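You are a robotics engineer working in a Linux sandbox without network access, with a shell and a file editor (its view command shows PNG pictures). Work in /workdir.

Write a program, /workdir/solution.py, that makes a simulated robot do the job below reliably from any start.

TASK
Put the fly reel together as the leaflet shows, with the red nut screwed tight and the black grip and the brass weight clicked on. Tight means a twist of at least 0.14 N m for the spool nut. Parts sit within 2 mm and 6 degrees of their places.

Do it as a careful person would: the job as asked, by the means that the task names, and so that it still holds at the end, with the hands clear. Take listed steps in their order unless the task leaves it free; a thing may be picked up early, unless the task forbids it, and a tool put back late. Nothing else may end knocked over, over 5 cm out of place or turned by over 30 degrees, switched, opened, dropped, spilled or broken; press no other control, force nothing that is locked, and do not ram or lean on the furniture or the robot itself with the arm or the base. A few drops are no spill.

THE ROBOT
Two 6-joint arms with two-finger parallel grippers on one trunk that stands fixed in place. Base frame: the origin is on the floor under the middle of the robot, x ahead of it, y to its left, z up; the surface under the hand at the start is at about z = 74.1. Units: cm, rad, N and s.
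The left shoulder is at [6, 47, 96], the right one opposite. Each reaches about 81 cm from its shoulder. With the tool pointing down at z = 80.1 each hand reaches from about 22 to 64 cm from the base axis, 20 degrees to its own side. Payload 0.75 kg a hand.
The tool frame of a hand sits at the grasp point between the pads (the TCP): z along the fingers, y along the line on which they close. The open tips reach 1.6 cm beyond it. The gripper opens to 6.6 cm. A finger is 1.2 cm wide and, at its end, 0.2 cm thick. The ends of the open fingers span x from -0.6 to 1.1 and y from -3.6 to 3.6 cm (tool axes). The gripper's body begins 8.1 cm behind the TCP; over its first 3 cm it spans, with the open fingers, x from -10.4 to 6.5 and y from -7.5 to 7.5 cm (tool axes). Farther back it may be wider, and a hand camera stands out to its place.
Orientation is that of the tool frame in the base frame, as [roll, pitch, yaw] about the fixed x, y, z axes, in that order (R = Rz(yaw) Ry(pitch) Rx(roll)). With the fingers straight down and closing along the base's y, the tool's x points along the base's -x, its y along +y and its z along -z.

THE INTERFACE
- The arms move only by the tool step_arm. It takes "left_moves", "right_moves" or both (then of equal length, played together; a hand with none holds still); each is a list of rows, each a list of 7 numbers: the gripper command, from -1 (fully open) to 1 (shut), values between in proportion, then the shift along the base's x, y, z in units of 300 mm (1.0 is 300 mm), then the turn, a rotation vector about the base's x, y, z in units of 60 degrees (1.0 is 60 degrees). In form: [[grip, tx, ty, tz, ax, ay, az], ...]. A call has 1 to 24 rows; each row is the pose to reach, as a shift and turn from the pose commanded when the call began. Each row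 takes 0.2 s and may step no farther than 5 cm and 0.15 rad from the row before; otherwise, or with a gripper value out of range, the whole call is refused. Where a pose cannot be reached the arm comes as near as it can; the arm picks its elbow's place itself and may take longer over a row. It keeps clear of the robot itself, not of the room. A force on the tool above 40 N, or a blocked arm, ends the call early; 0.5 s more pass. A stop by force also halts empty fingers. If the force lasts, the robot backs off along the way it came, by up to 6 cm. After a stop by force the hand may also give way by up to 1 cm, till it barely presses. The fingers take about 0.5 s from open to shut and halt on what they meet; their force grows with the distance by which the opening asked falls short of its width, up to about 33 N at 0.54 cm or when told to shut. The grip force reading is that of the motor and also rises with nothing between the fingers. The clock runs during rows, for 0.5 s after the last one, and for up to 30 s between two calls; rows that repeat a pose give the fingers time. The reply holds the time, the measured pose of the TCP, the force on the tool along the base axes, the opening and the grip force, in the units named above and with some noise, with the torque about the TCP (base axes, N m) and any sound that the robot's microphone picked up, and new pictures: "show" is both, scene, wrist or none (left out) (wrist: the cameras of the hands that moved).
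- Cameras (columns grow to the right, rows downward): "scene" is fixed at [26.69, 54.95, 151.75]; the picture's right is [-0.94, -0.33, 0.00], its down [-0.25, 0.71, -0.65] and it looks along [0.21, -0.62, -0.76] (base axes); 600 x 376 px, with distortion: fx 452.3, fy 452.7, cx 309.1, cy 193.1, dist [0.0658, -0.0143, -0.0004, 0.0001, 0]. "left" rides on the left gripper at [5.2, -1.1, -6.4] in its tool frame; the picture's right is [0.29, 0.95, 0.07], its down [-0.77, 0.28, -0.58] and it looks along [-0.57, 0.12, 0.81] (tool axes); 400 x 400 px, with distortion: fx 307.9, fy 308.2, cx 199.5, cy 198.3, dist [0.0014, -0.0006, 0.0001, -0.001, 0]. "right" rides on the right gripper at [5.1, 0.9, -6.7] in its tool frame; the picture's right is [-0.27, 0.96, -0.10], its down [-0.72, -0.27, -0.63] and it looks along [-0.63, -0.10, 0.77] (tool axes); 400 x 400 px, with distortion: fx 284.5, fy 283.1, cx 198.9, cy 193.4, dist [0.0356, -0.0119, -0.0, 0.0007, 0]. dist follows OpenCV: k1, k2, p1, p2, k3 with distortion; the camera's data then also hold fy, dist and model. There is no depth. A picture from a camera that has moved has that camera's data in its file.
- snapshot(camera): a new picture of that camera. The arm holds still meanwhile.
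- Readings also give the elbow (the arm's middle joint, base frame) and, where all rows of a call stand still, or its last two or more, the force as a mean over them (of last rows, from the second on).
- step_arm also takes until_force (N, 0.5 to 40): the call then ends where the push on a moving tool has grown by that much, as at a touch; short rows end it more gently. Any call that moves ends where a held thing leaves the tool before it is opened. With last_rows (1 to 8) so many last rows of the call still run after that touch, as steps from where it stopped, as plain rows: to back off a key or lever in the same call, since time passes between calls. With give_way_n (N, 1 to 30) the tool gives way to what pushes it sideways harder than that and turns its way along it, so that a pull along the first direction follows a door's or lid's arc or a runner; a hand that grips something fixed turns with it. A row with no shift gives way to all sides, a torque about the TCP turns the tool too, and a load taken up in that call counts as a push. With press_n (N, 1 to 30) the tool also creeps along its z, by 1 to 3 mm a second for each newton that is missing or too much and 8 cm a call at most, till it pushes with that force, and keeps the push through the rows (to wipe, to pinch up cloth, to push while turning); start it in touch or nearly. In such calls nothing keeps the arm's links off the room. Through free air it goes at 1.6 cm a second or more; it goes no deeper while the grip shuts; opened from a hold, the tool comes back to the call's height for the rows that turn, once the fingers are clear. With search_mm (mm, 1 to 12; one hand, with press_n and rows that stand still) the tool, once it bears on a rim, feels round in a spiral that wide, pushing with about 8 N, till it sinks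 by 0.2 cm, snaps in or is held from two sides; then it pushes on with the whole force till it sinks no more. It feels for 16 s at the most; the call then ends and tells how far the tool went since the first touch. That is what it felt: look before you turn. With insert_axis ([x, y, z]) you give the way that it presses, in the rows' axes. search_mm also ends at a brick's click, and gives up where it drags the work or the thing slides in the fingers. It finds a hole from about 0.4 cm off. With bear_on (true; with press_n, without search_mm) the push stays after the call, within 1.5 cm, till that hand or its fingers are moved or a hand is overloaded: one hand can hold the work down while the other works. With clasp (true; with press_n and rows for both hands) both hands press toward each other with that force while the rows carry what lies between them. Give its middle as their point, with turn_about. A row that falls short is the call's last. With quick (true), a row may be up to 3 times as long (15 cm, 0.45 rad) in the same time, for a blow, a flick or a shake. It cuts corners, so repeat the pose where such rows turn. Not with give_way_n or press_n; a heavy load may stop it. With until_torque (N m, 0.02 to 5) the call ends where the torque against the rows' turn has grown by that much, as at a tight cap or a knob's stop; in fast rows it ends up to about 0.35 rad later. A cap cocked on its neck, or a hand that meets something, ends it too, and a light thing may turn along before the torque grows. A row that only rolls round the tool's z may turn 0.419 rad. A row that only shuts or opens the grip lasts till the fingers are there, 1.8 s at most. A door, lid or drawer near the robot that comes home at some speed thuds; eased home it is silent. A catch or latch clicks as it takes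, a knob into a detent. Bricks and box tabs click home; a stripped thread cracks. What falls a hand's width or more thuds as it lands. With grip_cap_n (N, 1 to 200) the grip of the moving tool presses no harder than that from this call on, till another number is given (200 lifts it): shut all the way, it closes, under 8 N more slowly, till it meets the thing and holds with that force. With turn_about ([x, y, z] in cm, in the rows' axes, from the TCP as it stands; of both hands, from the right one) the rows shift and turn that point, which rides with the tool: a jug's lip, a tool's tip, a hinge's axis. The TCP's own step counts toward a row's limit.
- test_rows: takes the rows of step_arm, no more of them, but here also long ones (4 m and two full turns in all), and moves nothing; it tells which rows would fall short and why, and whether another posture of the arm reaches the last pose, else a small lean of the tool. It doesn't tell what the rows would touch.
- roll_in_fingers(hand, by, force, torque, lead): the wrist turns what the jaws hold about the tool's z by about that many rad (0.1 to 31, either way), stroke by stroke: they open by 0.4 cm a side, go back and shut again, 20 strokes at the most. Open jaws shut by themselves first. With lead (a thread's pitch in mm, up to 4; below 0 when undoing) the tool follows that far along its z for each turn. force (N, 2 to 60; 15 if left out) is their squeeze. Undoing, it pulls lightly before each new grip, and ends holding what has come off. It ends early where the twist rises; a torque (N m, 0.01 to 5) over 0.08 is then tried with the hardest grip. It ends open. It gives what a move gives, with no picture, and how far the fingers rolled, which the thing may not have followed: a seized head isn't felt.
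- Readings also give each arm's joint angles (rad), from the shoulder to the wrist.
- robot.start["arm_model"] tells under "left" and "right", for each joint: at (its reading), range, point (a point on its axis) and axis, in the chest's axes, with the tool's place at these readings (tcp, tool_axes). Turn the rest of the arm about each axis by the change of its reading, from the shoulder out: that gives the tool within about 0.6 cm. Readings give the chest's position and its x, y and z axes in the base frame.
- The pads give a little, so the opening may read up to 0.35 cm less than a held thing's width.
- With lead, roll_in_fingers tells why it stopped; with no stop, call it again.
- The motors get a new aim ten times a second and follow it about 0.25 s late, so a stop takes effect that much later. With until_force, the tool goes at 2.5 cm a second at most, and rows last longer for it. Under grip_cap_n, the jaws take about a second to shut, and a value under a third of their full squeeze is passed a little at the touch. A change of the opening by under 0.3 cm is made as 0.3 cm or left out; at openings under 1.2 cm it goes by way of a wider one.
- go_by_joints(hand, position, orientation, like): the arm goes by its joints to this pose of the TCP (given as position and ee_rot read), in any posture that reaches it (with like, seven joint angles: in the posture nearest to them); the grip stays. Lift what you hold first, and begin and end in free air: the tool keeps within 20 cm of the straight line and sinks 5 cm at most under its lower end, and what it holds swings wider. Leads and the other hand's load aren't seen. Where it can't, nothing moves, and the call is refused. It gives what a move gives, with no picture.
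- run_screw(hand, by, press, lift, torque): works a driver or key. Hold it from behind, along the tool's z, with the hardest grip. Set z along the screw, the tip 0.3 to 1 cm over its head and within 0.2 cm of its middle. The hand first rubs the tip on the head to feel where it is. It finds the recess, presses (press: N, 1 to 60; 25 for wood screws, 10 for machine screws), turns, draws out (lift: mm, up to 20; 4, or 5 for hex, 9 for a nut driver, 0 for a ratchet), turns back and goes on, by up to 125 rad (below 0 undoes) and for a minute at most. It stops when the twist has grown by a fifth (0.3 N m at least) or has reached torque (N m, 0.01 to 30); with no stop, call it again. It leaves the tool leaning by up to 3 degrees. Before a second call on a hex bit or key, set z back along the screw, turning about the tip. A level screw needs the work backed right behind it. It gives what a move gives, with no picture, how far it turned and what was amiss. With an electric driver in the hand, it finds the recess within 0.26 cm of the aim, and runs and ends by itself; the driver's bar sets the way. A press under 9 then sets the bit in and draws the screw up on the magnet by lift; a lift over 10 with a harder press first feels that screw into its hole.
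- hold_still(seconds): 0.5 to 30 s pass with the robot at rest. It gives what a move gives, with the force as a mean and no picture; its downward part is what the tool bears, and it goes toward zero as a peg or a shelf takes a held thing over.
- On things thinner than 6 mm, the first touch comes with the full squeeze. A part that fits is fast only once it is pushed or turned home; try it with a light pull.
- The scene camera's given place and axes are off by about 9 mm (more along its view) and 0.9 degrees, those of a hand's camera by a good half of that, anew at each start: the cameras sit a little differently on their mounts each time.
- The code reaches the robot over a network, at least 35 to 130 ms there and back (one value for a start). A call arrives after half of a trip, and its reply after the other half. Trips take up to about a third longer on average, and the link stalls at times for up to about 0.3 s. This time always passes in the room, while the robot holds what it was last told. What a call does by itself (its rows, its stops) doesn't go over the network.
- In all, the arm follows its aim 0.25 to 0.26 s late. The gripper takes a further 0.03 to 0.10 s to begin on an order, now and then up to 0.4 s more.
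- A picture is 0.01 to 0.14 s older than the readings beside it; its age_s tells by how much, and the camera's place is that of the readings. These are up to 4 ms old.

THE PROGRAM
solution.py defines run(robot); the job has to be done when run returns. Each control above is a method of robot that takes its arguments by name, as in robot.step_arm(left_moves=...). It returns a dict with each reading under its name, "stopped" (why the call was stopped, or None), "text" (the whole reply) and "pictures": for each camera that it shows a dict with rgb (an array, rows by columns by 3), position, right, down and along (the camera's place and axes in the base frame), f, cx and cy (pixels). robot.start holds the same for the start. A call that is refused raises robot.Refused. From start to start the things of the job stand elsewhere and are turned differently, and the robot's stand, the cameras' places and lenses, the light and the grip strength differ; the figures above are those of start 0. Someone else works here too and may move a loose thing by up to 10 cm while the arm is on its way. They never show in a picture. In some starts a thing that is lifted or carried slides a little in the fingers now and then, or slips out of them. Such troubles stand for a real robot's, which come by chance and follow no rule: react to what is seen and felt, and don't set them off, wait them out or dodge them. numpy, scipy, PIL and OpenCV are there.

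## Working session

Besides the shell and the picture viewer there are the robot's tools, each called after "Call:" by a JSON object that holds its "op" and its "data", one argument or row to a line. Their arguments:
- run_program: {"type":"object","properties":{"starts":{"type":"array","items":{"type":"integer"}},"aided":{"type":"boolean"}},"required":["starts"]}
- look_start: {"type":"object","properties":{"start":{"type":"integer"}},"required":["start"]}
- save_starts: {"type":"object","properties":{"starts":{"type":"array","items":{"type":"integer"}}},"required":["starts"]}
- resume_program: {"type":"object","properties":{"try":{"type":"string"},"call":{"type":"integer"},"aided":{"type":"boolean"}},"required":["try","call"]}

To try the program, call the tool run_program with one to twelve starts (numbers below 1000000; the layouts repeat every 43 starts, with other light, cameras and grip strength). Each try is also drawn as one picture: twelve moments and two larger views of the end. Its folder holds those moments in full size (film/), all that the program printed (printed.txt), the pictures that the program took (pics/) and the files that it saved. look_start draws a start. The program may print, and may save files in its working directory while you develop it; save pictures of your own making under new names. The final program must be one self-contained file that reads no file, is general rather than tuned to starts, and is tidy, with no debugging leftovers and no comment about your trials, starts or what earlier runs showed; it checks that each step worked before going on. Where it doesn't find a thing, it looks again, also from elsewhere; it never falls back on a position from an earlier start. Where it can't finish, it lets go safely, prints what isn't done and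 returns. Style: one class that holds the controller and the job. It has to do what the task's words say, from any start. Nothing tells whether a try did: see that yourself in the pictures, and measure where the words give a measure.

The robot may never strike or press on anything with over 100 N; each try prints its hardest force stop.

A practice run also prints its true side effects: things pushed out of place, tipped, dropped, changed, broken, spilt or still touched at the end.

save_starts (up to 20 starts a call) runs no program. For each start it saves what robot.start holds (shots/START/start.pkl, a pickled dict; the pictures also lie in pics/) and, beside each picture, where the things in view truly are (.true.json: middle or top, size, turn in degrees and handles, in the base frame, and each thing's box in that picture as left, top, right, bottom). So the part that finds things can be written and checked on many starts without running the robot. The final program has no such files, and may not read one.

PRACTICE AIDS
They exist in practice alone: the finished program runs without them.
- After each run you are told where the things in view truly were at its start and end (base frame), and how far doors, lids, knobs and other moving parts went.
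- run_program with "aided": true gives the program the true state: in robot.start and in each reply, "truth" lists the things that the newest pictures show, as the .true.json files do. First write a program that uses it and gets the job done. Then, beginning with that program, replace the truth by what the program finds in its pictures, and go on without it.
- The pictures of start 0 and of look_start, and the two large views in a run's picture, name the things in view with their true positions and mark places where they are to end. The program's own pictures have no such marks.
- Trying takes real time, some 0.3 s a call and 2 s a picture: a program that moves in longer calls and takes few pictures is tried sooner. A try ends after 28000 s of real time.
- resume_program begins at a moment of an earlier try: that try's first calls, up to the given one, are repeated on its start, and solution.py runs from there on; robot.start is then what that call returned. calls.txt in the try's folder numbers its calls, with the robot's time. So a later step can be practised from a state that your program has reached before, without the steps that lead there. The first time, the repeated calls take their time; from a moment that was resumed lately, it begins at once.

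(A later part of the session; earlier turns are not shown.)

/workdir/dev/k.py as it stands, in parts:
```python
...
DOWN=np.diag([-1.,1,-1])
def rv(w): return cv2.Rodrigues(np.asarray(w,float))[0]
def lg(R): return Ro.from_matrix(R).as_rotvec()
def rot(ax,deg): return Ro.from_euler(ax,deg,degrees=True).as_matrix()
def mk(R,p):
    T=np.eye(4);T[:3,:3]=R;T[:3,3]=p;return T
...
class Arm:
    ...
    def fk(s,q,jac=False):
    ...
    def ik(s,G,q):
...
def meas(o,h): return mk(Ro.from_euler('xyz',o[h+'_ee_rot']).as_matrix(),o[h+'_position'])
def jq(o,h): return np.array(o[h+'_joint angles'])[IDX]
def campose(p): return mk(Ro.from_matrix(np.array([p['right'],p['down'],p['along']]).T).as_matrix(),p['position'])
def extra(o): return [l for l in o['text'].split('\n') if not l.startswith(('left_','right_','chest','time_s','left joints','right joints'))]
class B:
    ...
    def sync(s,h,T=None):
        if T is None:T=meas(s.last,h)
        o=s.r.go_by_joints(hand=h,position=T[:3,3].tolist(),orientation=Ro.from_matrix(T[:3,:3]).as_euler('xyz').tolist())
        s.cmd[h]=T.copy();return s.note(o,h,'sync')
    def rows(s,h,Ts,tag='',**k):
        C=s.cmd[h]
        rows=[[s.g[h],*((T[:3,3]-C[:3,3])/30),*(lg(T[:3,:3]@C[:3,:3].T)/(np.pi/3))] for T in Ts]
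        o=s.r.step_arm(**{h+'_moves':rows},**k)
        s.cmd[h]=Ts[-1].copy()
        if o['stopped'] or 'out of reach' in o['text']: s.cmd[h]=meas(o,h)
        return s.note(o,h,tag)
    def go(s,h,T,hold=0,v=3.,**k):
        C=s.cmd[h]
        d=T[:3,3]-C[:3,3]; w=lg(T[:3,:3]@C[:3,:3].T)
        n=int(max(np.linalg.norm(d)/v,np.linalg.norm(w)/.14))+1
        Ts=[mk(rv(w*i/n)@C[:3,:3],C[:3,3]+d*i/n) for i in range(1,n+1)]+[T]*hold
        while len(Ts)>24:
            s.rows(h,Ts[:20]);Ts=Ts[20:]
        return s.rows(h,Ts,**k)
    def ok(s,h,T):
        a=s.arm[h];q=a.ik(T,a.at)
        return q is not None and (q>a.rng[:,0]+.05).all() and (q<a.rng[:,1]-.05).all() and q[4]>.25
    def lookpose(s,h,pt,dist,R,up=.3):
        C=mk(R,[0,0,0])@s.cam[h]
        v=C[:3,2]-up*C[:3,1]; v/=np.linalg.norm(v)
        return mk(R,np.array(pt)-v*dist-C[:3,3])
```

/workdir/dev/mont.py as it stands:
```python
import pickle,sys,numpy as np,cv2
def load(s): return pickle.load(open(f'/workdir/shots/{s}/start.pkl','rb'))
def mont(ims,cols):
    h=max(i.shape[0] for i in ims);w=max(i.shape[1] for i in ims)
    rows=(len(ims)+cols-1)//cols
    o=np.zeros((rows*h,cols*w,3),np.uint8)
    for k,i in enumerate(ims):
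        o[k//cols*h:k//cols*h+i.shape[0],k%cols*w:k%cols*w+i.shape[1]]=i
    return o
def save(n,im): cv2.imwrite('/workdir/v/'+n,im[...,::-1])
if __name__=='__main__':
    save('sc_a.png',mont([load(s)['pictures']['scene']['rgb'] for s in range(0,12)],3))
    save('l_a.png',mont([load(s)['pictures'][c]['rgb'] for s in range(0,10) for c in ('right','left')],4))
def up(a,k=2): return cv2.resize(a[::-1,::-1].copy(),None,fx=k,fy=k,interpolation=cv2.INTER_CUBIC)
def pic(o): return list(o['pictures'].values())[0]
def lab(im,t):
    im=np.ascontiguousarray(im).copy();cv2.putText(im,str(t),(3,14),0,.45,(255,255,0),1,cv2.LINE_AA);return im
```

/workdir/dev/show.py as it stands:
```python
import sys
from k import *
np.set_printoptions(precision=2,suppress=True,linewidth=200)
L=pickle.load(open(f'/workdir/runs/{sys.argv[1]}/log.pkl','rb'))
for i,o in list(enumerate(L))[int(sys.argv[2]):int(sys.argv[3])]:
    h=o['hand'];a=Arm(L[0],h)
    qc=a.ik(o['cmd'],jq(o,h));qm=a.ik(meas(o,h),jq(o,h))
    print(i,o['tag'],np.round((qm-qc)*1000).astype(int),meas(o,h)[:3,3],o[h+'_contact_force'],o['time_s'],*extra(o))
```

```bash
cd /workdir/dev; python3 show.py $(ls ../runs | tail -1) 1 200
```

```text
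1  [ -1  10 -14   2  19  -3] [ 46.51 -31.55 100.23] [0.9, 0.6, 0.0] 1.4
2 sync [-2  4 -6 -2  7 12] [ 36.1  -22.06  80.56] [3.3, 2.4, 4.8] 2.9
3 zero [-1  4 -3  2  4 -2] [ 36.   -22.03  80.51] [4.2, 3.1, 4.6] 3.7
4 zero [-1  4 -3  2  4 -2] [ 36.   -22.03  80.51] [4.6, 2.0, 3.7] 4.5
5 zero [-1  4 -3  2  4 -2] [ 36.   -22.03  80.51] [3.7, 3.2, 3.6] 5.3
6 zero [-1  4 -3  2  4 -2] [ 36.   -22.03  80.51] [3.2, 3.2, 4.5] 6.1
7 zero [-1  4 -3  2  4 -2] [ 36.   -22.03  80.51] [2.5, 3.2, 4.1] 6.8
8 j4 2 [-1  4 -3  2  2 -2] [ 36.   -22.03  80.51] [3.5, 2.7, 5.9] 7.6
9 j4 4 [-1  5 -2  2 -2 -2] [ 35.98 -22.04  80.44] [1.1, -0.1, 3.4] 8.4
10 j4 6 [-1  6  1  2 -5 -2] [ 35.89 -22.11  80.36] [4.0, 3.6, 2.4] 9.2
11 j4 8 [-1  6  1  2 -7 -2] [ 35.89 -22.11  80.36] [3.9, 2.4, 2.8] 10.0
12 j4 10 [-1  6  1  2 -9 -2] [ 35.89 -22.11  80.36] [2.1, 2.0, 1.7] 10.8
13 j4 12 [ -1   6   1   2 -11  -2] [ 35.89 -22.11  80.36] [2.1, 2.3, 2.1] 11.6
14 j4 14 [ -1   6   2   2 -11  -2] [ 35.85 -22.15  80.34] [3.8, 2.7, 0.6] 12.4
15 j4 12 [-1  5  2  2 -8 -3] [ 35.81 -22.18  80.34] [0.9, 0.8, 1.1] 13.1
16 j4 10 [-1  5  2  2 -6 -3] [ 35.81 -22.18  80.34] [0.6, 0.5, 1.5] 13.9
17 j4 8 [-1  5  2  2 -4 -3] [ 35.81 -22.18  80.34] [1.1, 1.0, 2.7] 14.7
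18 j4 6 [-1  5  2  2 -2 -3] [ 35.81 -22.18  80.34] [1.3, 0.3, 1.7] 15.5
19 j4 4 [-1  6  3  2  0 -3] [ 35.8  -22.19  80.32] [-3.4, -3.2, 2.5] 16.3
20 j4 2 [-1  6  2 -2  1  1] [ 35.86 -22.2   80.32] [4.1, 2.6, 2.8] 17.1
21 j4 0 [-1  6  2 -2  3  1] [ 35.86 -22.2   80.32] [5.0, 3.6, 3.1] 17.9
22 j4 -2 [-1  6  2 -2  5  1] [ 35.86 -22.2   80.32] [-0.2, -0.6, 3.0] 18.6
23 j4 -4 [-1  6  3 -2  5  2] [ 35.86 -22.2   80.32] [-3.9, -3.4, 3.1] 19.4
24 j4 -6 [-1  6  2 -2  0  2] [ 36.01 -22.09  80.33] [1.9, 2.7, 3.4] 20.2
25 j4 -8 [-1  6  2 -2  2  2] [ 36.01 -22.09  80.33] [2.1, 2.7, 3.3] 21.0
26 j4 -10 [-1  6  2 -2  4  2] [ 36.01 -22.09  80.33] [-2.9, -2.5, 3.1] 21.8
27 j4 -12 [-1  6  2 -2  6  2] [ 36.01 -22.09  80.33] [-1.6, -3.2, 2.7] 22.6
28 j4 0 [-1  6  1 -2 -1  2] [ 35.94 -22.15  80.33] [-3.9, -3.8, 2.2] 23.4
29 j3 2 [-1  7  0 -4  2  2] [ 35.93 -22.15  80.33] [-2.8, -3.0, 1.9] 24.1
30 j3 4 [-1  7  0 -5  2  1] [ 35.91 -22.13  80.33] [-1.0, -0.4, 3.3] 24.9
31 j3 6 [-1  7  0 -7  2  1] [ 35.91 -22.13  80.33] [-1.1, -0.3, 1.9] 25.7
32 j3 8 [-1  7  0 -9  2  1] [ 35.9  -22.12  80.33] [1.0, -0.9, 2.4] 26.5
33 j3 10 [-1  7  1 -5  1  4] [ 35.85 -22.08  80.32] [-2.1, -2.6, 2.8] 27.3
34 j3 12 [ 0  7  1 -7  1  5] [ 35.83 -22.06  80.32] [-1.6, -2.8, 2.7] 28.1
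35 j3 14 [ 1  7  2 -6  0  6] [ 35.79 -22.    80.31] [-1.9, -3.1, 2.5] 28.9
36 j3 12 [ 0  7  1 -3  1  4] [ 35.79 -22.    80.31] [-0.4, 0.4, 1.9] 29.6
37 j3 10 [ 0  7  1 -1  1  4] [ 35.79 -22.    80.31] [-0.2, 0.4, 1.9] 30.4
38 j3 8 [0 7 1 1 1 4] [ 35.79 -22.    80.31] [-0.2, -1.4, 2.6] 31.2
39 j3 6 [0 7 1 5 1 1] [ 35.79 -22.    80.31] [2.5, 2.4, 3.8] 32.0
40 j3 4 [ 1  7  1  1 -1  3] [ 35.84 -22.01  80.31] [4.4, 2.4, 2.8] 32.8
41 j3 2 [ 0  7  1  3 -1  1] [ 35.84 -22.02  80.31] [3.3, 2.9, 3.0] 33.6
42 j3 0 [ 0  7  1  5 -1  1] [ 35.84 -22.02  80.31] [2.8, 2.7, 3.1] 34.4
43 j3 -2 [ 0  7  1  7 -1  1] [ 35.84 -22.02  80.31] [2.8, 3.2, 3.6] 35.1
44 j3 -4 [0 7 1 2 1 0] [ 35.89 -22.13  80.32] [-3.5, -3.2, 1.9] 35.9
45 j3 -6 [0 7 1 4 1 0] [ 35.89 -22.14  80.32] [-3.5, -3.6, 2.1] 36.7
46 j3 -8 [0 6 2 6 1 0] [ 35.88 -22.15  80.32] [-6.2, -3.9, 2.2] 37.5
47 j3 -10 [0 6 2 8 1 0] [ 35.88 -22.15  80.32] [-6.4, -4.6, 1.7] 38.3
48 j3 -12 [ 0  6  2  7 -1 -3] [ 35.93 -22.15  80.32] [-0.3, -1.2, 4.2] 39.1
49 j3 0 [ 0  6  2 -2 -1 -2] [ 35.91 -22.12  80.32] [-0.4, -0.6, 3.8] 39.9
50 dz [-1  4  0 -2  0 -3] [ 35.98 -22.09  80.25] [3.1, 1.5, 4.6] 40.6
51 dz [ 0  4 -1 -2  4 -2] [ 35.95 -22.1   80.07] [0.9, 0.5, 4.5] 41.4
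52 dz [ 0  4 -1 -2  3 -2] [ 35.98 -22.06  79.88] [1.7, 1.8, 4.6] 42.2
53 dz [ 0  4 -2 -2  2 -2] [ 35.98 -22.05  79.67] [1.2, 1.3, 4.3] 43.0
54 dz [ 0  5 -3 -2  3 -2] [ 36.01 -22.03  79.47] [2.8, 1.6, 3.6] 43.8
55 dz [ 0  4 -3 -2  4 -2] [ 36.01 -22.04  79.3 ] [1.7, 1.0, 3.8] 44.6
56 dz [ 0  6 -5 -2  4 -2] [ 36.04 -22.    79.06] [2.0, 1.1, 4.8] 45.4
57 dz [ 0  6 -5 -2  4 -2] [ 36.05 -22.01  78.88] [1.8, 1.8, 5.2] 46.1
58 dz [ 1  6 -5 -2  4 -1] [ 36.02 -22.    78.67] [2.3, 1.8, 4.0] 46.9
59 dz [ 0  4 -4 -2  3 -2] [ 36.05 -21.99  78.53] [3.6, 3.3, 4.3] 47.7
60 touch [0 0 0 0 0 0] [ 36.03 -22.01  76.27] [1.1, -0.1, 3.8] 49.8 stopped in row 7 (right hand): the force on the tool changed by as much as was asked; the commanded pose now lies on the row's line, as far along as the tool got
61 zero [0 0 0 0 0 0] [ 36.03 -22.01  76.27] [1.4, 1.6, 3.3] 50.5
62 zero [0 0 0 0 0 0] [ 36.03 -22.01  76.27] [1.3, 0.3, 3.9] 51.3
63 push [  0 -13   0   0  13   0] [ 36.03 -22.    76.27] [-0.9, -0.3, 7.7] 52.1
64 push [  1 -26   1   0  21   0] [ 36.08 -21.93  76.29] [-4.5, -3.3, 17.0] 52.9
65 push [  1 -39   1   0  33  -1] [ 36.09 -21.93  76.27] [-10.0, -8.6, 30.3] 53.7
66 push [0 0 0 0 0 0] [ 36.19 -22.01  76.31] [1.8, 1.0, 1.1] 54.7 stops so far: 1, the hardest at 53 N stopped in row 1 (right hand): the force on the tool passed its limit at 53 N (the readings are from after the stop); the commanded pose is now the measured one
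67 push [  1 -11  -2   0   8   0] [ 36.29 -21.9   76.28] [-3.0, -2.9, 6.5] 55.5 stops so far: 1, the hardest at 53 N
68 push [  0 -24  -1   0  19   0] [ 36.3  -21.9   76.26] [-4.8, -7.4, 17.3] 56.3 stops so far: 1, the hardest at 53 N
69 push [  0 -36  -1   0  31   0] [ 36.31 -21.9   76.25] [-8.6, -10.0, 29.1] 57.1 stops so far: 1, the hardest at 53 N
70 push [0 0 0 0 0 0] [ 36.3  -21.91  76.26] [1.6, 2.3, 5.3] 58.2 stops so far: 2, the hardest at 53 N stopped in row 1 (right hand): the force on the tool passed its limit at 42 N (the readings are from after the stop); the commanded pose is now the measured one
71 push [  0 -13   1   0  11   0] [ 36.3  -21.9   76.26] [-4.4, -3.3, 10.2] 59.0 stops so far: 2, the hardest at 53 N
72 push [  1 -27   2   0  21   0] [ 36.33 -21.85  76.3 ] [-5.5, -4.9, 19.8] 59.8 stops so far: 2, the hardest at 53 N
73 sync [ -2  36   9  -3 -10  -2] [ 35.5  -22.57  79.  ] [2.4, 1.9, -6.9] 60.7 stops so far: 2, the hardest at 53 N
74 zero [-2 36  9 -3 -7 -2] [ 35.48 -22.6   79.03] [2.2, 1.8, -7.9] 61.5 stops so far: 2, the hardest at 53 N
75 near [-2 -1  2 -1  1 -3] [ 35.99 -22.12  77.09] [2.2, 3.0, 3.1] 62.5 stops so far: 2, the hardest at 53 N
76 press [ -3  19   5   1 -24  -7] [ 35.98 -22.14  76.27] [1.6, 1.3, 14.0] 65.1 stops so far: 2, the hardest at 53 N
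77 zero [ -3  19   5   1 -24  -7] [ 35.98 -22.14  76.27] [2.3, 1.8, 13.5] 65.9 stops so far: 2, the hardest at 53 N
78 search [ -5   9  24  12 -59 -26] [ 36.02 -22.06  76.29] [7.2, 13.7, 13.2] 82.7 the right tool went since the first touch: [0.02, 0.09, 0.02] stops so far: 2, the hardest at 53 N
79 zero [ -5   8  26  12 -62 -25] [ 36.02 -22.06  76.29] [8.7, 13.3, 11.7] 83.4 stops so far: 2, the hardest at 53 N
80 sync [ -4  36  19   2 -13  -6] [ 35.22 -22.81  78.81] [-3.1, -3.8, -7.1] 84.4 stops so far: 2, the hardest at 53 N
81 sync [-4 36 17  2 -8 -5] [ 35.23 -22.79  78.87] [-2.7, -2.5, -7.2] 85.2 stops so far: 2, the hardest at 53 N
82 sync [ -2  34  19   2 -11  -3] [ 35.28 -22.75  78.9 ] [-2.0, -3.4, -7.2] 86.0 stops so far: 2, the hardest at 53 N
83 sync [-1 33 18  2 -9 -2] [ 35.37 -22.7   78.95] [-2.9, -1.7, -7.4] 86.7 stops so far: 2, the hardest at 53 N
84 sync [  2  31  19   2 -10   1] [ 35.4  -22.62  79.  ] [-3.7, -2.9, -6.6] 87.5 stops so far: 2, the hardest at 53 N
85 sync [  2  29  18   2 -11   0] [ 35.57 -22.55  79.08] [-4.2, -2.5, -5.8] 88.3 stops so far: 2, the hardest at 53 N
86 sync [ 3 27 17  2 -9  3] [ 35.67 -22.48  79.19] [-4.4, -3.4, -5.2] 89.1 stops so far: 2, the hardest at 53 N
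```

```bash
cd /workdir
sed -i "s/'left joints','right joints'))/'left joints','right joints','stops so far'))/" dev/k.py
cat > dev/e4.py <<'E'
def run(robot):
    b=B(robot); rng=np.random.default_rng(int(robot.start['left_position'][0]*100))
    try:
        for h,sg in(('right',-1),('left',1)):
            a=b.arm[h]
            def pose(r,z,az=-sg*15): return mk(rot('z',az)@DOWN,[6+r*np.cos(np.radians(az)),sg*47+r*np.sin(np.radians(az)),z])
            b.sync(h,pose(40,95,0))
            for r,z in((30,88),(40,86),(48,86),(54,86),(57,87),(45,100)):
                P=pose(r,z,0); b.go(h,P,tag='far'); q0=a.ik(P,a.at)
                for k in range(5):
                    sgn=rng.choice([-1,1],6)
                    for m in(-1,1):
                        b.go(h,a.fk(q0+m*sgn*[.015,.04,.04,.03,.03,.03]),v=1.,tag='m%d'%m)
            b.go(h,pose(35,100,0))
    finally:
        pickle.dump(b.log,open('log.pkl','wb'))
E
cat dev/k.py dev/e4.py > solution.py
cat > dev/a4.py <<'E'
from k import *
import glob
np.set_printoptions(precision=1,suppress=True,linewidth=200)
AL=[]
for f in sorted(glob.glob('/workdir/runs/007*/log.pkl')):
  L=pickle.load(open(f,'rb'))
  for h in('left','right'):
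    a=Arm(L[0],h);D=[]
    for i,o in enumerate(L):
        if i and o['hand']==h and o['tag']=='m1':
            qc=a.ik(o['cmd'],jq(o,h));qm=a.ik(meas(o,h),jq(o,h));qp=a.ik(meas(L[i-1],h),jq(o,h))
            T,J=a.fk(qm,True)
            D.append([(qm-qc)*1000,np.sign(qm-qp),-J[2]/50])
    D=np.array(D);AL.append(D);s=''
    for j in range(6):
        A=np.c_[np.ones(len(D)),-D[:,1,j]];x=np.linalg.lstsq(A,D[:,0,j],rcond=None)[0];s+=f'{x} {np.std(D[:,0,j]-A@x):.1f} |'
    print(f[-16:-8],h,s)
D=np.vstack(AL)
for j in(1,2):
    for sg in(1,-1):
        m=D[:,1,j]==sg;A=np.c_[np.ones(m.sum()),D[m,2,j]];x=np.linalg.lstsq(A,D[m,0,j],rcond=None)[0];print(j,sg,x,np.std(D[m,0,j]-A@x),D[m,2,j].min(),D[m,2,j].max())
E
```

```text
(no output)
```

Call:
{"op": "run_program", "data": {
  "starts": [2,3,6,7],
  "aided": true
}}

```text
start 2: the program ran to its end; ended at 196 s after 136 calls; force stops 0; side effects: none; picture: runs/007_start2/film.png
truly, at the start (base frame, cm): reel frame middle [42.0, 0.9, 76.3], turned -83.0 degrees; cork washer middle [45.5, 22.0, 75.1], turned 111.0 degrees; click gear middle [39.3, 20.0, 75.2], turned 121.0 degrees; ball bearing middle [23.9, 0.7, 73.7], turned -2.0 degrees; line spool middle [47.8, -24.0, 75.5], turned 3.0 degrees; spool nut middle [51.7, -3.2, 74.1], turned 103.0 degrees; crank grip middle [31.4, -14.2, 74.2], turned 17.0 degrees; counterweight middle [46.0, -12.4, 74.0], turned 30.0 degrees; washer rest middle [39.4, 19.7, 74.2], turned -69.0 degrees; rubber work mat middle [40.7, 0.8, 73.3], turned -83.0 degrees; fly reel leaflet middle [69.2, 3.9, 86.4], turned -84.0 degrees
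truly, at the end (base frame, cm): reel frame middle [42.0, 0.9, 76.3], turned -83.0 degrees; cork washer middle [45.5, 22.0, 75.1], turned 111.0 degrees; click gear middle [39.3, 20.0, 75.2], turned 121.0 degrees; ball bearing middle [23.9, 0.7, 73.7], turned -2.0 degrees; line spool middle [47.8, -24.0, 75.5], turned 3.0 degrees; spool nut middle [51.7, -3.2, 74.1], turned 103.0 degrees; crank grip middle [31.4, -14.2, 74.2], turned 17.0 degrees; counterweight middle [46.0, -12.4, 74.0], turned 30.0 degrees; washer rest middle [39.4, 19.7, 74.2], turned -69.0 degrees

start 3: the program ran to its end; ended at 205 s after 136 calls; force stops 0; side effects: none; picture: runs/007_start3/film.png
truly, at the start (base frame, cm): reel frame middle [48.2, 3.2, 76.8], turned -93.0 degrees; cork washer middle [43.0, 24.2, 75.6], turned 72.0 degrees; click gear middle [49.1, 22.8, 75.7], turned 83.0 degrees; ball bearing middle [35.5, 25.6, 74.5], turned 116.0 degrees; line spool middle [38.5, -31.1, 75.7], turned 112.0 degrees; spool nut middle [57.5, 5.4, 74.6], turned 3.0 degrees; crank grip middle [33.8, -17.6, 74.7], turned -118.0 degrees; counterweight middle [45.4, -13.7, 74.5], turned 117.0 degrees; rubber work mat middle [47.0, 3.3, 73.8], turned -93.0 degrees; washer rest middle [48.8, 22.9, 74.7], turned 79.0 degrees
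truly, at the end (base frame, cm): reel frame middle [48.2, 3.2, 76.8], turned -93.0 degrees; cork washer middle [43.0, 24.2, 75.6], turned 72.0 degrees; click gear middle [49.1, 22.8, 75.7], turned 83.0 degrees; ball bearing middle [35.5, 25.6, 74.5], turned 116.0 degrees; line spool middle [38.5, -31.1, 75.7], turned 112.0 degrees; spool nut middle [57.5, 5.4, 74.6], turned 3.0 degrees; crank grip middle [33.8, -17.6, 74.7], turned -118.0 degrees; counterweight middle [45.4, -13.7, 74.5], turned 117.0 degrees; washer rest middle [48.8, 22.9, 74.7], turned 79.0 degrees

start 6: the program ran to its end; ended at 199 s after 136 calls; force stops 0; side effects: none; picture: runs/007_start6/film.png
truly, at the start (base frame, cm): reel frame middle [47.4, 3.0, 77.6], turned -89.0 degrees; cork washer middle [40.0, 23.4, 76.3], turned -130.0 degrees; click gear middle [46.1, 20.6, 76.4], turned -109.0 degrees; ball bearing middle [36.3, 7.4, 75.2], turned -31.0 degrees; line spool middle [50.5, -18.9, 76.7], turned 171.0 degrees; spool nut middle [40.1, -28.8, 75.0], turned -6.0 degrees; crank grip middle [28.4, -12.7, 75.2], turned 8.0 degrees; counterweight middle [49.0, -4.7, 75.2], turned 165.0 degrees; washer rest middle [46.1, 20.6, 75.4], turned 66.0 degrees; rubber work mat middle [46.1, 2.9, 74.5], turned -89.0 degrees; fly reel leaflet middle [77.3, -2.3, 87.6], turned -104.0 degrees
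truly, at the end (base frame, cm): reel frame middle [47.4, 3.0, 77.6], turned -89.0 degrees; cork washer middle [40.0, 23.4, 76.3], turned -130.0 degrees; click gear middle [46.1, 20.6, 76.4], turned -109.0 degrees; ball bearing middle [36.3, 7.4, 75.2], turned -31.0 degrees; line spool middle [50.5, -18.9, 76.7], turned 171.0 degrees; spool nut middle [40.1, -28.8, 75.0], turned -6.0 degrees; crank grip middle [28.4, -12.7, 75.2], turned 8.0 degrees; counterweight middle [49.0, -4.7, 75.2], turned 165.0 degrees; washer rest middle [46.1, 20.6, 75.4], turned 66.0 degrees

start 7: the program ran to its end; ended at 196 s after 136 calls; force stops 0; side effects: none; picture: runs/007_start7/film.png
truly, at the start (base frame, cm): reel frame middle [44.2, -3.3, 76.3], turned -78.0 degrees; cork washer middle [33.0, 11.9, 75.1], turned -88.0 degrees; click gear middle [39.2, 12.6, 75.2], turned -73.0 degrees; ball bearing middle [35.3, 5.3, 74.0], turned -155.0 degrees; line spool middle [53.0, -24.8, 75.5], turned 93.0 degrees; spool nut middle [62.7, -12.2, 73.8], turned 176.0 degrees; crank grip middle [30.3, 3.3, 74.3], turned -7.0 degrees; counterweight middle [29.9, -19.4, 73.7], turned -177.0 degrees; washer rest middle [39.5, 12.1, 74.2], turned 92.0 degrees; rubber work mat middle [43.0, -3.6, 73.3], turned -78.0 degrees
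truly, at the end (base frame, cm): reel frame middle [44.2, -3.3, 76.3], turned -78.0 degrees; cork washer middle [33.0, 11.9, 75.1], turned -88.0 degrees; click gear middle [39.2, 12.6, 75.2], turned -73.0 degrees; ball bearing middle [35.3, 5.3, 74.0], turned -155.0 degrees; line spool middle [53.0, -24.8, 75.5], turned 93.0 degrees; spool nut middle [62.7, -12.2, 73.8], turned 176.0 degrees; crank grip middle [30.3, 3.3, 74.3], turned -7.0 degrees; counterweight middle [29.9, -19.4, 73.7], turned -177.0 degrees; washer rest middle [39.5, 12.1, 74.2], turned 92.0 degrees
truly, parts that move: patio door slides from 0 (shut) to 780 (open) mm: 141.1 at the start, 141.1 to 141.1 on the way, 141.1 at the end
```

```bash
cd /workdir/dev; python3 a4.py
```

```text
7_start2 left [0.3 3. ] 1.4 |[23.  18.6] 5.4 |[6.1 7.1] 3.6 |[-0.4  3.2] 1.7 |[-0.1  5.7] 2.8 |[0.7 3.5] 3.1 |
7_start2 right [0.8 2.7] 1.5 |[24.8 22.8] 5.8 |[3.5 8.5] 4.2 |[-1.9  3.8] 2.1 |[0.8 3.9] 3.2 |[1.3 4.4] 3.1 |
7_start3 left [-0.4  3.3] 1.6 |[23.  22.1] 5.8 |[7.6 6.7] 3.2 |[0.1 3.4] 2.4 |[0.1 4. ] 2.9 |[0.1 3.9] 3.1 |
7_start3 right [0.6 2.3] 1.6 |[23.3 22. ] 6.1 |[6.5 8.2] 4.9 |[-0.8  3.4] 2.3 |[-0.7  6. ] 3.0 |[1.3 3.5] 3.2 |
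7_start6 left [-0.3  2. ] 1.6 |[22.2 19.9] 4.3 |[ 8.1 10. ] 3.8 |[-0.7  3.2] 2.2 |[-1.4  4.5] 2.9 |[-0.5  1.9] 2.9 |
7_start6 right [0.  2.7] 1.6 |[23.1 20. ] 6.6 |[5.3 5.6] 4.3 |[-0.2  4. ] 2.3 |[0.7 3.8] 4.0 |[-0.   4.7] 3.1 |
7_start7 left [-0.3  3.2] 1.2 |[22.8 21.8] 5.4 |[7.4 9.1] 4.3 |[0.4 3.8] 2.3 |[-1.2  4. ] 3.5 |[-1.1  2.8] 2.3 |
7_start7 right [-0.2  3.1] 1.6 |[22.7 18.5] 5.9 |[6.  9.5] 3.3 |[-0.3  3.8] 2.7 |[-0.3  4. ] 3.7 |[-1.1  2.4] 2.7 |
1 1 [-8.9 12.9] 2.4481526764259613 0.5533110213609351 1.1535466708771593
1 -1 [ 6.2 40.5] 2.9082883871921914 0.564362546501051 1.1627538341826018
2 1 [-7.8 12.1] 3.5991032008194117 0.40931482978470113 0.589903314911348
2 -1 [ 23.7 -16.9] 4.99063005180844 0.4588107095714502 0.6188267078895623
```

```bash
cd /workdir
cat >> dev/k.py <<'E'
def lag(a,q,sg):
    r=-a.fk(q,True)[1][2,1]/50
    return (np.array([0,-1.4+26.7*r,6.3,0,0,0])-sg*np.array([2.8,7.5+13.8*r,8,3.6,4.5,3.4]))/1000
def mv(s,h,T,v=2.5,hold=0,**k):
    a=s.arm[h];C=meas(s.last,h);q=a.ik(C,jq(s.last,h))
    d=T[:3,3]-C[:3,3]; w=lg(T[:3,:3]@C[:3,:3].T)
    n=int(max(np.linalg.norm(d)/v,np.linalg.norm(w)/.11))+1;Ts=[];sg=np.zeros(6)
    Ts=[a.fk(q+lag(a,q,sg))] if n>1 else []
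    for i in range(1,n+1):
        qn=a.ik(mk(rv(w*i/n)@C[:3,:3],C[:3,3]+d*i/n),q);sg=np.clip((qn-q)/.002,-1,1);q=qn
        Ts.append(a.fk(q-lag(a,q,sg)))
    Ts=Ts[1:] if n>1 else Ts
    out=[];P=s.cmd[h]
    for G in Ts:
        d=G[:3,3]-P[:3,3]; w=lg(G[:3,:3]@P[:3,:3].T);m=int(max(np.linalg.norm(d)/4.5,np.linalg.norm(w)/.145))+1
        out+=[mk(rv(w*i/m)@P[:3,:3],P[:3,3]+d*i/m) for i in range(1,m+1)];P=G
    out+=[P]*hold
    while len(out)>24:
        s.rows(h,out[:20]);out=out[20:]
    o=s.rows(h,out,**k);o['goal']=T
    return o
B.mv=mv
def grip(s,h,w,**k):
    s.g[h]=float(np.clip(1-2*w/6.6,-1,1));return s.rows(h,[s.cmd[h]]*2,**k)
B.grip=grip
E
cat > dev/e5.py <<'E'
def run(robot):
    b=B(robot)
    T={t['name']:t for t in robot.start['truth']}
    C=lambda n:np.array(T[n]['centre'])
    def views(h,n,dist,az):
        b.mv(h,mk(rot('z',az)@DOWN,C(n)+[-2,2 if h=='left' else -2,10]))
        for yaw,tilt in((0,0),(0,20),(-50,-25),(0,-25),(50,-25),(90,0)):
            P=b.lookpose(h,C(n),dist,rot('z',az+yaw)@rot('y',tilt)@DOWN,.25)
            if b.ok(h,P) and P[2,3]>78.3: b.mv(h,P,hold=1,tag=n,show='wrist')
        b.mv(h,mk(rot('z',az)@DOWN,C(n)+[-2,2 if h=='left' else -2,12]))
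    try:
        for h in('left','right'): b.sync(h)
        b.mv('right',mk(DOWN,[35,-40,95]))
        for n in('cork washer','click gear','ball bearing'): views('left',n,11.5,-50)
        b.mv('left',mk(DOWN,[35,30,95]))
        for n,d in(('reel frame',17),('spool nut',12),('crank grip',11.5),('counterweight',11),('line spool',15)): views('right',n,d,35)
        for h,y in(('left',30),('right',-48)):
            b.mv(h,mk(rot('y',20)@DOWN,[38,y,88]))
            for w in(6.6,5.5,4.5,3.5,2.5,1.5,0,3,6.6): b.grip(h,w,show='wrist',tag='fingers')
        h='right'
        for n,dz in(('spool nut',2.2),('counterweight',2.1),('line spool',4.2),('crank grip',2.0)):
            R=rot('z',(T[n]['yaw']+90)%180-90 if n in('line spool',) else 20)@DOWN
            p=np.r_[C(n)[:2],T[n]['foot_top_z'][0]+dz]
            b.grip(h,5)
            b.mv(h,mk(R,p+[0,0,8]));b.mv(h,mk(R,p+[0,0,2]),show='wrist',tag='pre');o=b.mv(h,mk(R,p),v=.5,show='wrist',tag='at')
            print(n,T[n],meas(o,h)[:3,3]-p)
            if n=='crank grip':b.mv(h,mk(R,p+[0,0,10]));continue
            o=b.grip(h,0,show='wrist',tag='shut');print(o[h+'_grip_width'],o[h+'_gripper_force'])
            b.mv(h,mk(R,p+[0,0,10]),show='wrist',tag='held')
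            S=np.array([36,-8,99.])
            b.mv(h,mk(rot('z',90)@rot('y',-50)@DOWN,S))
            b.mv('left',b.lookpose('left',S+[0,1.5,-1.3],17,rot('z',-70)@rot('y',-60)@DOWN,.15),show='wrist',tag='under',hold=1)
            b.mv('left',mk(rot('z',-70)@rot('y',-50)@DOWN,[34,14,97]),show='wrist',tag='under')
            b.mv(h,mk(R,p+[0,0,10]));b.mv(h,mk(R,p+[0,0,2]));b.mv(h,mk(R,p),v=.5);b.grip(h,5);b.mv(h,mk(R,p+[0,0,10]))
        p=np.array([35.5,-8,80.]);p[:2]=C('reel frame')[:2]-[.75,0];R=rot('z',40)@DOWN
        b.mv(h,mk(R,p+[0,0,6]));b.mv(h,mk(R,p),v=1);o=b.grip(h,0,show='wrist',tag='frame');print(o[h+'_grip_width'])
        b.mv(h,mk(R,p+[0,0,3]),show='wrist',tag='frame');R=rot('z',90)@DOWN
        b.mv(h,mk(R,p+[-3,-9,3]));b.mv(h,mk(R,p+[-3,-9,0]),v=.5);b.grip(h,4);b.mv(h,mk(R,p+[-3,-9,10]))
    finally:
        pickle.dump(b.log,open('log.pkl','wb'))
E
cat dev/k.py dev/e5.py > solution.py
```

```text
(no output)
```

Call:
{"op": "run_program", "data": {
  "starts": [5],
  "aided": true
}}

```text
start 5: the program crashed; ended at 169 s after 89 calls; force stops 0; side effects: none; picture: runs/008_start5/film.png
truly, at the start (base frame, cm): reel frame middle [36.2, -8.0, 77.5], turned -88.0 degrees; cork washer middle [27.6, 7.9, 76.3], turned -78.0 degrees; click gear middle [34.1, 8.7, 76.4], turned -85.0 degrees; ball bearing middle [30.2, 14.2, 75.2], turned -7.0 degrees; line spool middle [41.4, -24.6, 76.7], turned 32.0 degrees; spool nut middle [26.6, -8.1, 75.3], turned -52.0 degrees; crank grip middle [40.9, -33.7, 75.4], turned 83.0 degrees; counterweight middle [29.0, -34.0, 75.2], turned -147.0 degrees; washer rest middle [34.1, 8.7, 75.4], turned 95.0 degrees; rubber work mat middle [35.0, -8.1, 74.5], turned -88.0 degrees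; fly reel leaflet middle [60.5, -7.9, 87.6], turned -91.0 degrees
truly, at the end (base frame, cm): reel frame middle [36.2, -8.0, 77.5], turned -88.0 degrees; cork washer middle [27.6, 7.9, 76.3], turned -78.0 degrees; click gear middle [34.1, 8.7, 76.4], turned -85.0 degrees; ball bearing middle [30.2, 14.2, 75.2], turned -7.0 degrees; line spool middle [41.4, -24.6, 76.7], turned 32.0 degrees; spool nut middle [26.6, -8.1, 75.3], turned -52.0 degrees; crank grip middle [40.9, -33.7, 75.4], turned 83.0 degrees; counterweight middle [29.0, -34.0, 75.2], turned -147.0 degrees; rubber work mat middle [35.0, -8.1, 74.5], turned -88.0 degrees; washer rest middle [34.1, 8.7, 75.4], turned 95.0 degrees; fly reel leaflet middle [60.5, -7.9, 87.6], turned -91.0 degrees
ar as the arm can: row 1 (row 1: joint 4, 6 at its end (1 is at the shoulder); short by 2.9 cm and 0.052 rad)']
59 line spool ['right hand out of reach, approached as far as the arm can: row 1 (row 1: joint 4, 6 at its end (1 is at the shoulder); short by 2.7 cm and 0.052 rad)']
60 line spool ['right hand out of reach, approached as far as the arm can: row 1 (row 1: joint 4, 6 at its end (1 is at the shoulder); short by 2.7 cm and 0.087 rad)']
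61 line spool ['right hand out of reach, approached as far as the arm can: row 1 (row 1: joint 4, 6 at its end (1 is at the shoulder); short by 1.8 cm and 0.07 rad)']
63 line spool ['right hand out of reach, approached as far as the arm can: row 8 (row 8: joint 4 at its end (1 is at the shoulder); short by 0.2 cm and 0.07 rad)']
64  ['right hand out of reach, approached as far as the arm can: row 7 (row 7: joint 4 at its end (1 is at the shoulder); short by 0.2 cm and 0.07 rad)']
75  ['right hand out of reach, approached as far as the arm can: row 4 (row 4: joint 4 at its end (1 is at the shoulder); short by 0.8 cm and 0.07 rad)']
86  ['right hand out of reach, approached as far as the arm can: row 5 (row 5: joint 4 at its end (1 is at the shoulder); short by 1.7 cm and 0.052 rad)']
87 pre ['right hand out of reach, approached as far as the arm can: row 1 (row 1: joint 4, 6 at its end (1 is at the shoulder); short by 0.5 cm and 0.017 rad)']
88  ['right hand out of reach, approached as far as the arm can: row 1 (row 1: joint 4, 6 at its end (1 is at the shoulder); short by 0.5 cm and 0.017 rad)']
Traceback (most recent call last):
  File "solution.py", line 129, in run
    b.mv(h,mk(R,p+[0,0,8]));b.mv(h,mk(R,p+[0,0,2]),show='wrist',tag='pre');o=b.mv(h,mk(R,p),v=.5,show='wrist',tag='at')
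                                                                             ~~~~^^^^^^^^^^^^^^^^^^^^^^^^^^^^^^^^^^^^^^
  File "solution.py", line 99, in mv
    o=s.rows(h,out,**k);o['goal']=T
  File "solution.py", line 61, in rows
    o=s.r.step_arm(**{h+'_moves':rows},**k)
Refused: row 1 steps farther than a row can; nothing moved
```

```bash
cd /workdir/dev; python3 - <<'E'
from k import *
from mont import *
L=pickle.load(open('/workdir/runs/008_start5/log.pkl','rb'))
I=[i for i,o in enumerate(L) if i and o.get('pictures')]
print([(i,L[i]['tag'][-5:]) for i in I])
def crop(i):
    a=pic(L[i])['rgb'];return lab(up(a[30:230,100:300],2),i)
S=[i for i in I if L[i]['tag'] in('cork washer','click gear','ball bearing','spool nut','crank grip','counterweight')]
by={}
for i in S: by.setdefault(L[i]['tag'],[]).append(i)
save('a.png',mont([crop(i) for v in by.values() for i in (v[0],v[2])],4))
save('b.png',mont([lab(up(pic(L[i])['rgb'],1.5),i) for i in I if L[i]['tag']=='reel frame'][:3],3))
E
```

```text
[(5, 'asher'), (6, 'asher'), (7, 'asher'), (8, 'asher'), (9, 'asher'), (10, 'asher'), (13, ' gear'), (14, ' gear'), (15, ' gear'), (16, ' gear'), (17, ' gear'), (18, ' gear'), (21, 'aring'), (22, 'aring'), (23, 'aring'), (24, 'aring'), (25, 'aring'), (29, 'frame'), (30, 'frame'), (31, 'frame'), (32, 'frame'), (33, 'frame'), (34, 'frame'), (37, 'l nut'), (38, 'l nut'), (39, 'l nut'), (40, 'l nut'), (41, 'l nut'), (42, 'l nut'), (45, ' grip'), (46, ' grip'), (47, ' grip'), (48, ' grip'), (49, ' grip'), (52, 'eight'), (53, 'eight'), (54, 'eight'), (55, 'eight'), (56, 'eight'), (59, 'spool'), (60, 'spool'), (61, 'spool'), (62, 'spool'), (63, 'spool'), (66, 'ngers'), (67, 'ngers'), (68, 'ngers'), (69, 'ngers'), (70, 'ngers'), (71, 'ngers'), (72, 'ngers'), (73, 'ngers'), (74, 'ngers'),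 (76, 'ngers'), (77, 'ngers'), (78, 'ngers'), (79, 'ngers'), (80, 'ngers'), (81, 'ngers'), (82, 'ngers'), (83, 'ngers'), (84, 'ngers'), (87, 'pre')]
```

View /workdir/v/a.png

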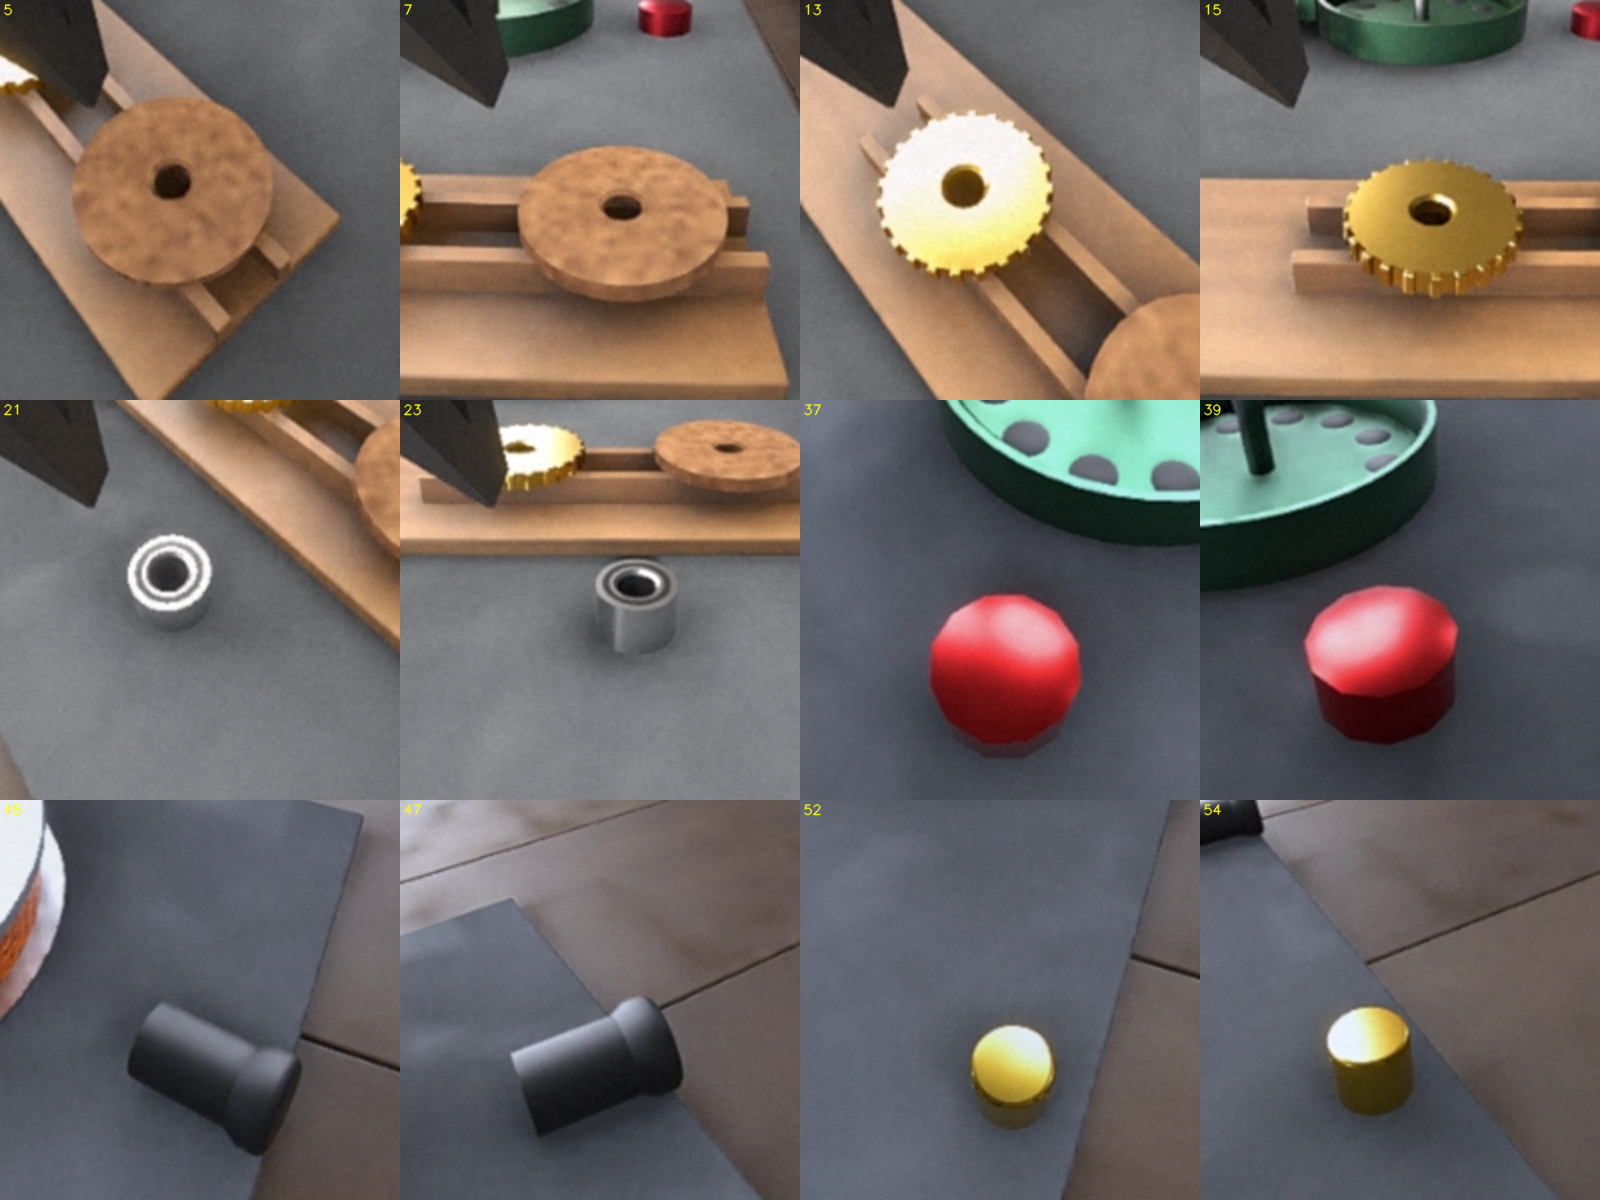

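View /workdir/v/b.png

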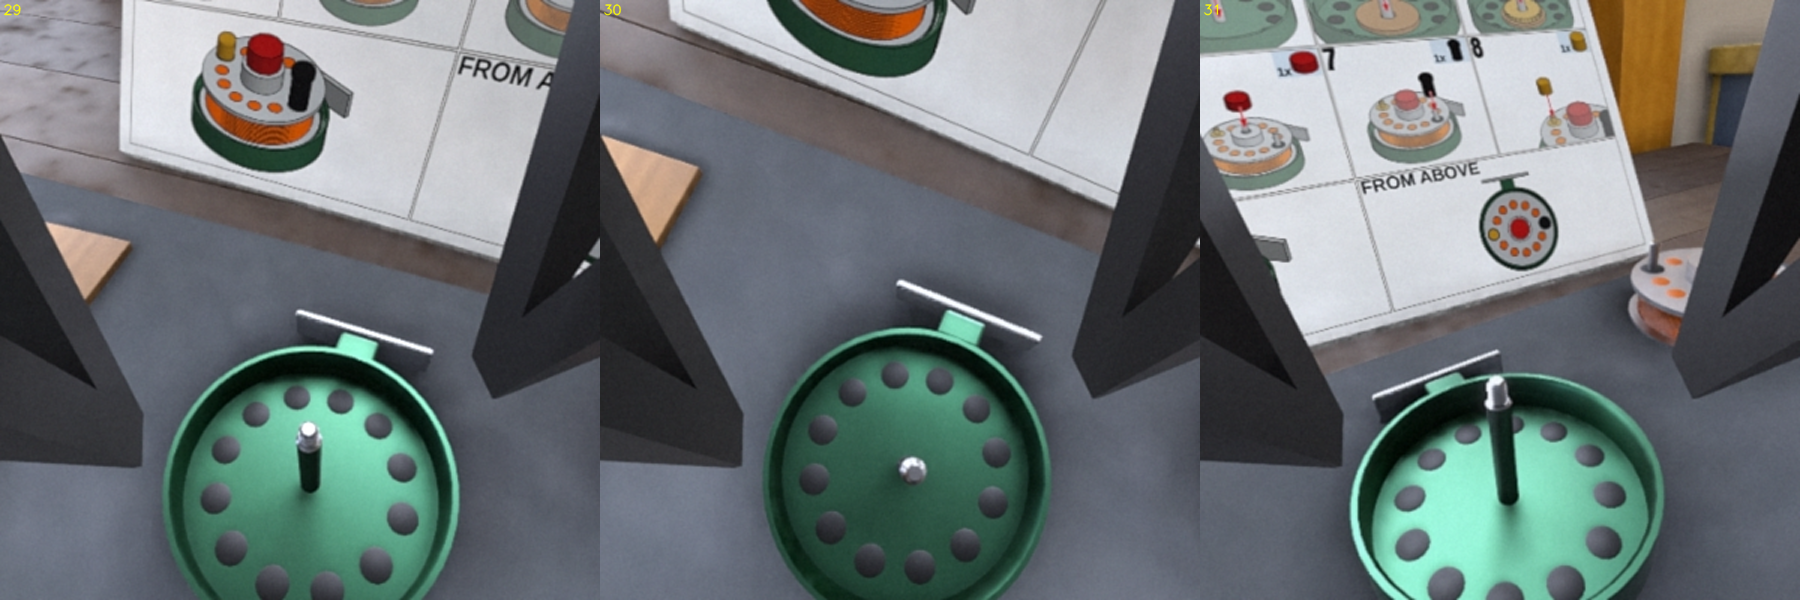

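```bash
cd /workdir; python3 - <<'E'
s=open('dev/k.py').read()
s=s.replace("""        qn=a.ik(mk(rv(w*i/n)@C[:3,:3],C[:3,3]+d*i/n),q);sg""","""        qn=qa+(qb-qa)*i/n;sg""").replace("""    Ts=[a.fk(q+lag(a,q,sg))] if n>1 else []
""","""    Ts=[a.fk(q+lag(a,q,sg))] if n>1 else []
    qa=q;qb=iku(a,T)
""")
s+='''
def iku(a,T):
    q=a.ik(T,a.at)
    if q is None:return None
    q=(q+np.pi)%(2*np.pi)-np.pi
    if q[4]<0:q[3]+=np.pi;q[5]+=np.pi;q[4]*=-1
    return (q+np.pi)%(2*np.pi)-np.pi
'''
s=s.replace("a=s.arm[h];q=a.ik(T,a.at)","a=s.arm[h];q=iku(a,T)")
open('dev/k.py','w').write(s)
s=open('dev/e5.py').read()
s=s.replace("for n in('cork washer','click gear','ball bearing'): views('left',n,11.5,-50)","for n,d in(('cork washer',11.5),('click gear',11.5),('ball bearing',11.5),('reel frame',17)): views('left',n,d,-50)")
s=s.replace("C(n)+[-2,2 if h=='left' else -2,10]","C(n)+[-3,4 if h=='left' else -2,10]").replace("C(n)+[-2,2 if h=='left' else -2,12]","C(n)+[-3,4 if h=='left' else -2,12]")
s=s.replace("""rot('y',-50)@DOWN,S))""","""rot('y',-85)@DOWN,S))""").replace("S=np.array([36,-8,99.])","S=np.array([40,-8,92.])")
s=s.replace("""b.lookpose('left',S+[0,1.5,-1.3],17,rot('z',-70)@rot('y',-60)@DOWN,.15)""","""b.lookpose('left',S+[0,2,0],17,rot('z',-90)@rot('y',-40)@DOWN,.15)""")
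s=s.replace("""mk(rot('z',-70)@rot('y',-50)@DOWN,[34,14,97])""","""mk(rot('z',-70)@rot('y',-20)@DOWN,[38,14,97])""")
open('dev/e5.py','w').write(s)
E
cat dev/k.py dev/e5.py > solution.py
```

```text
(no output)
```

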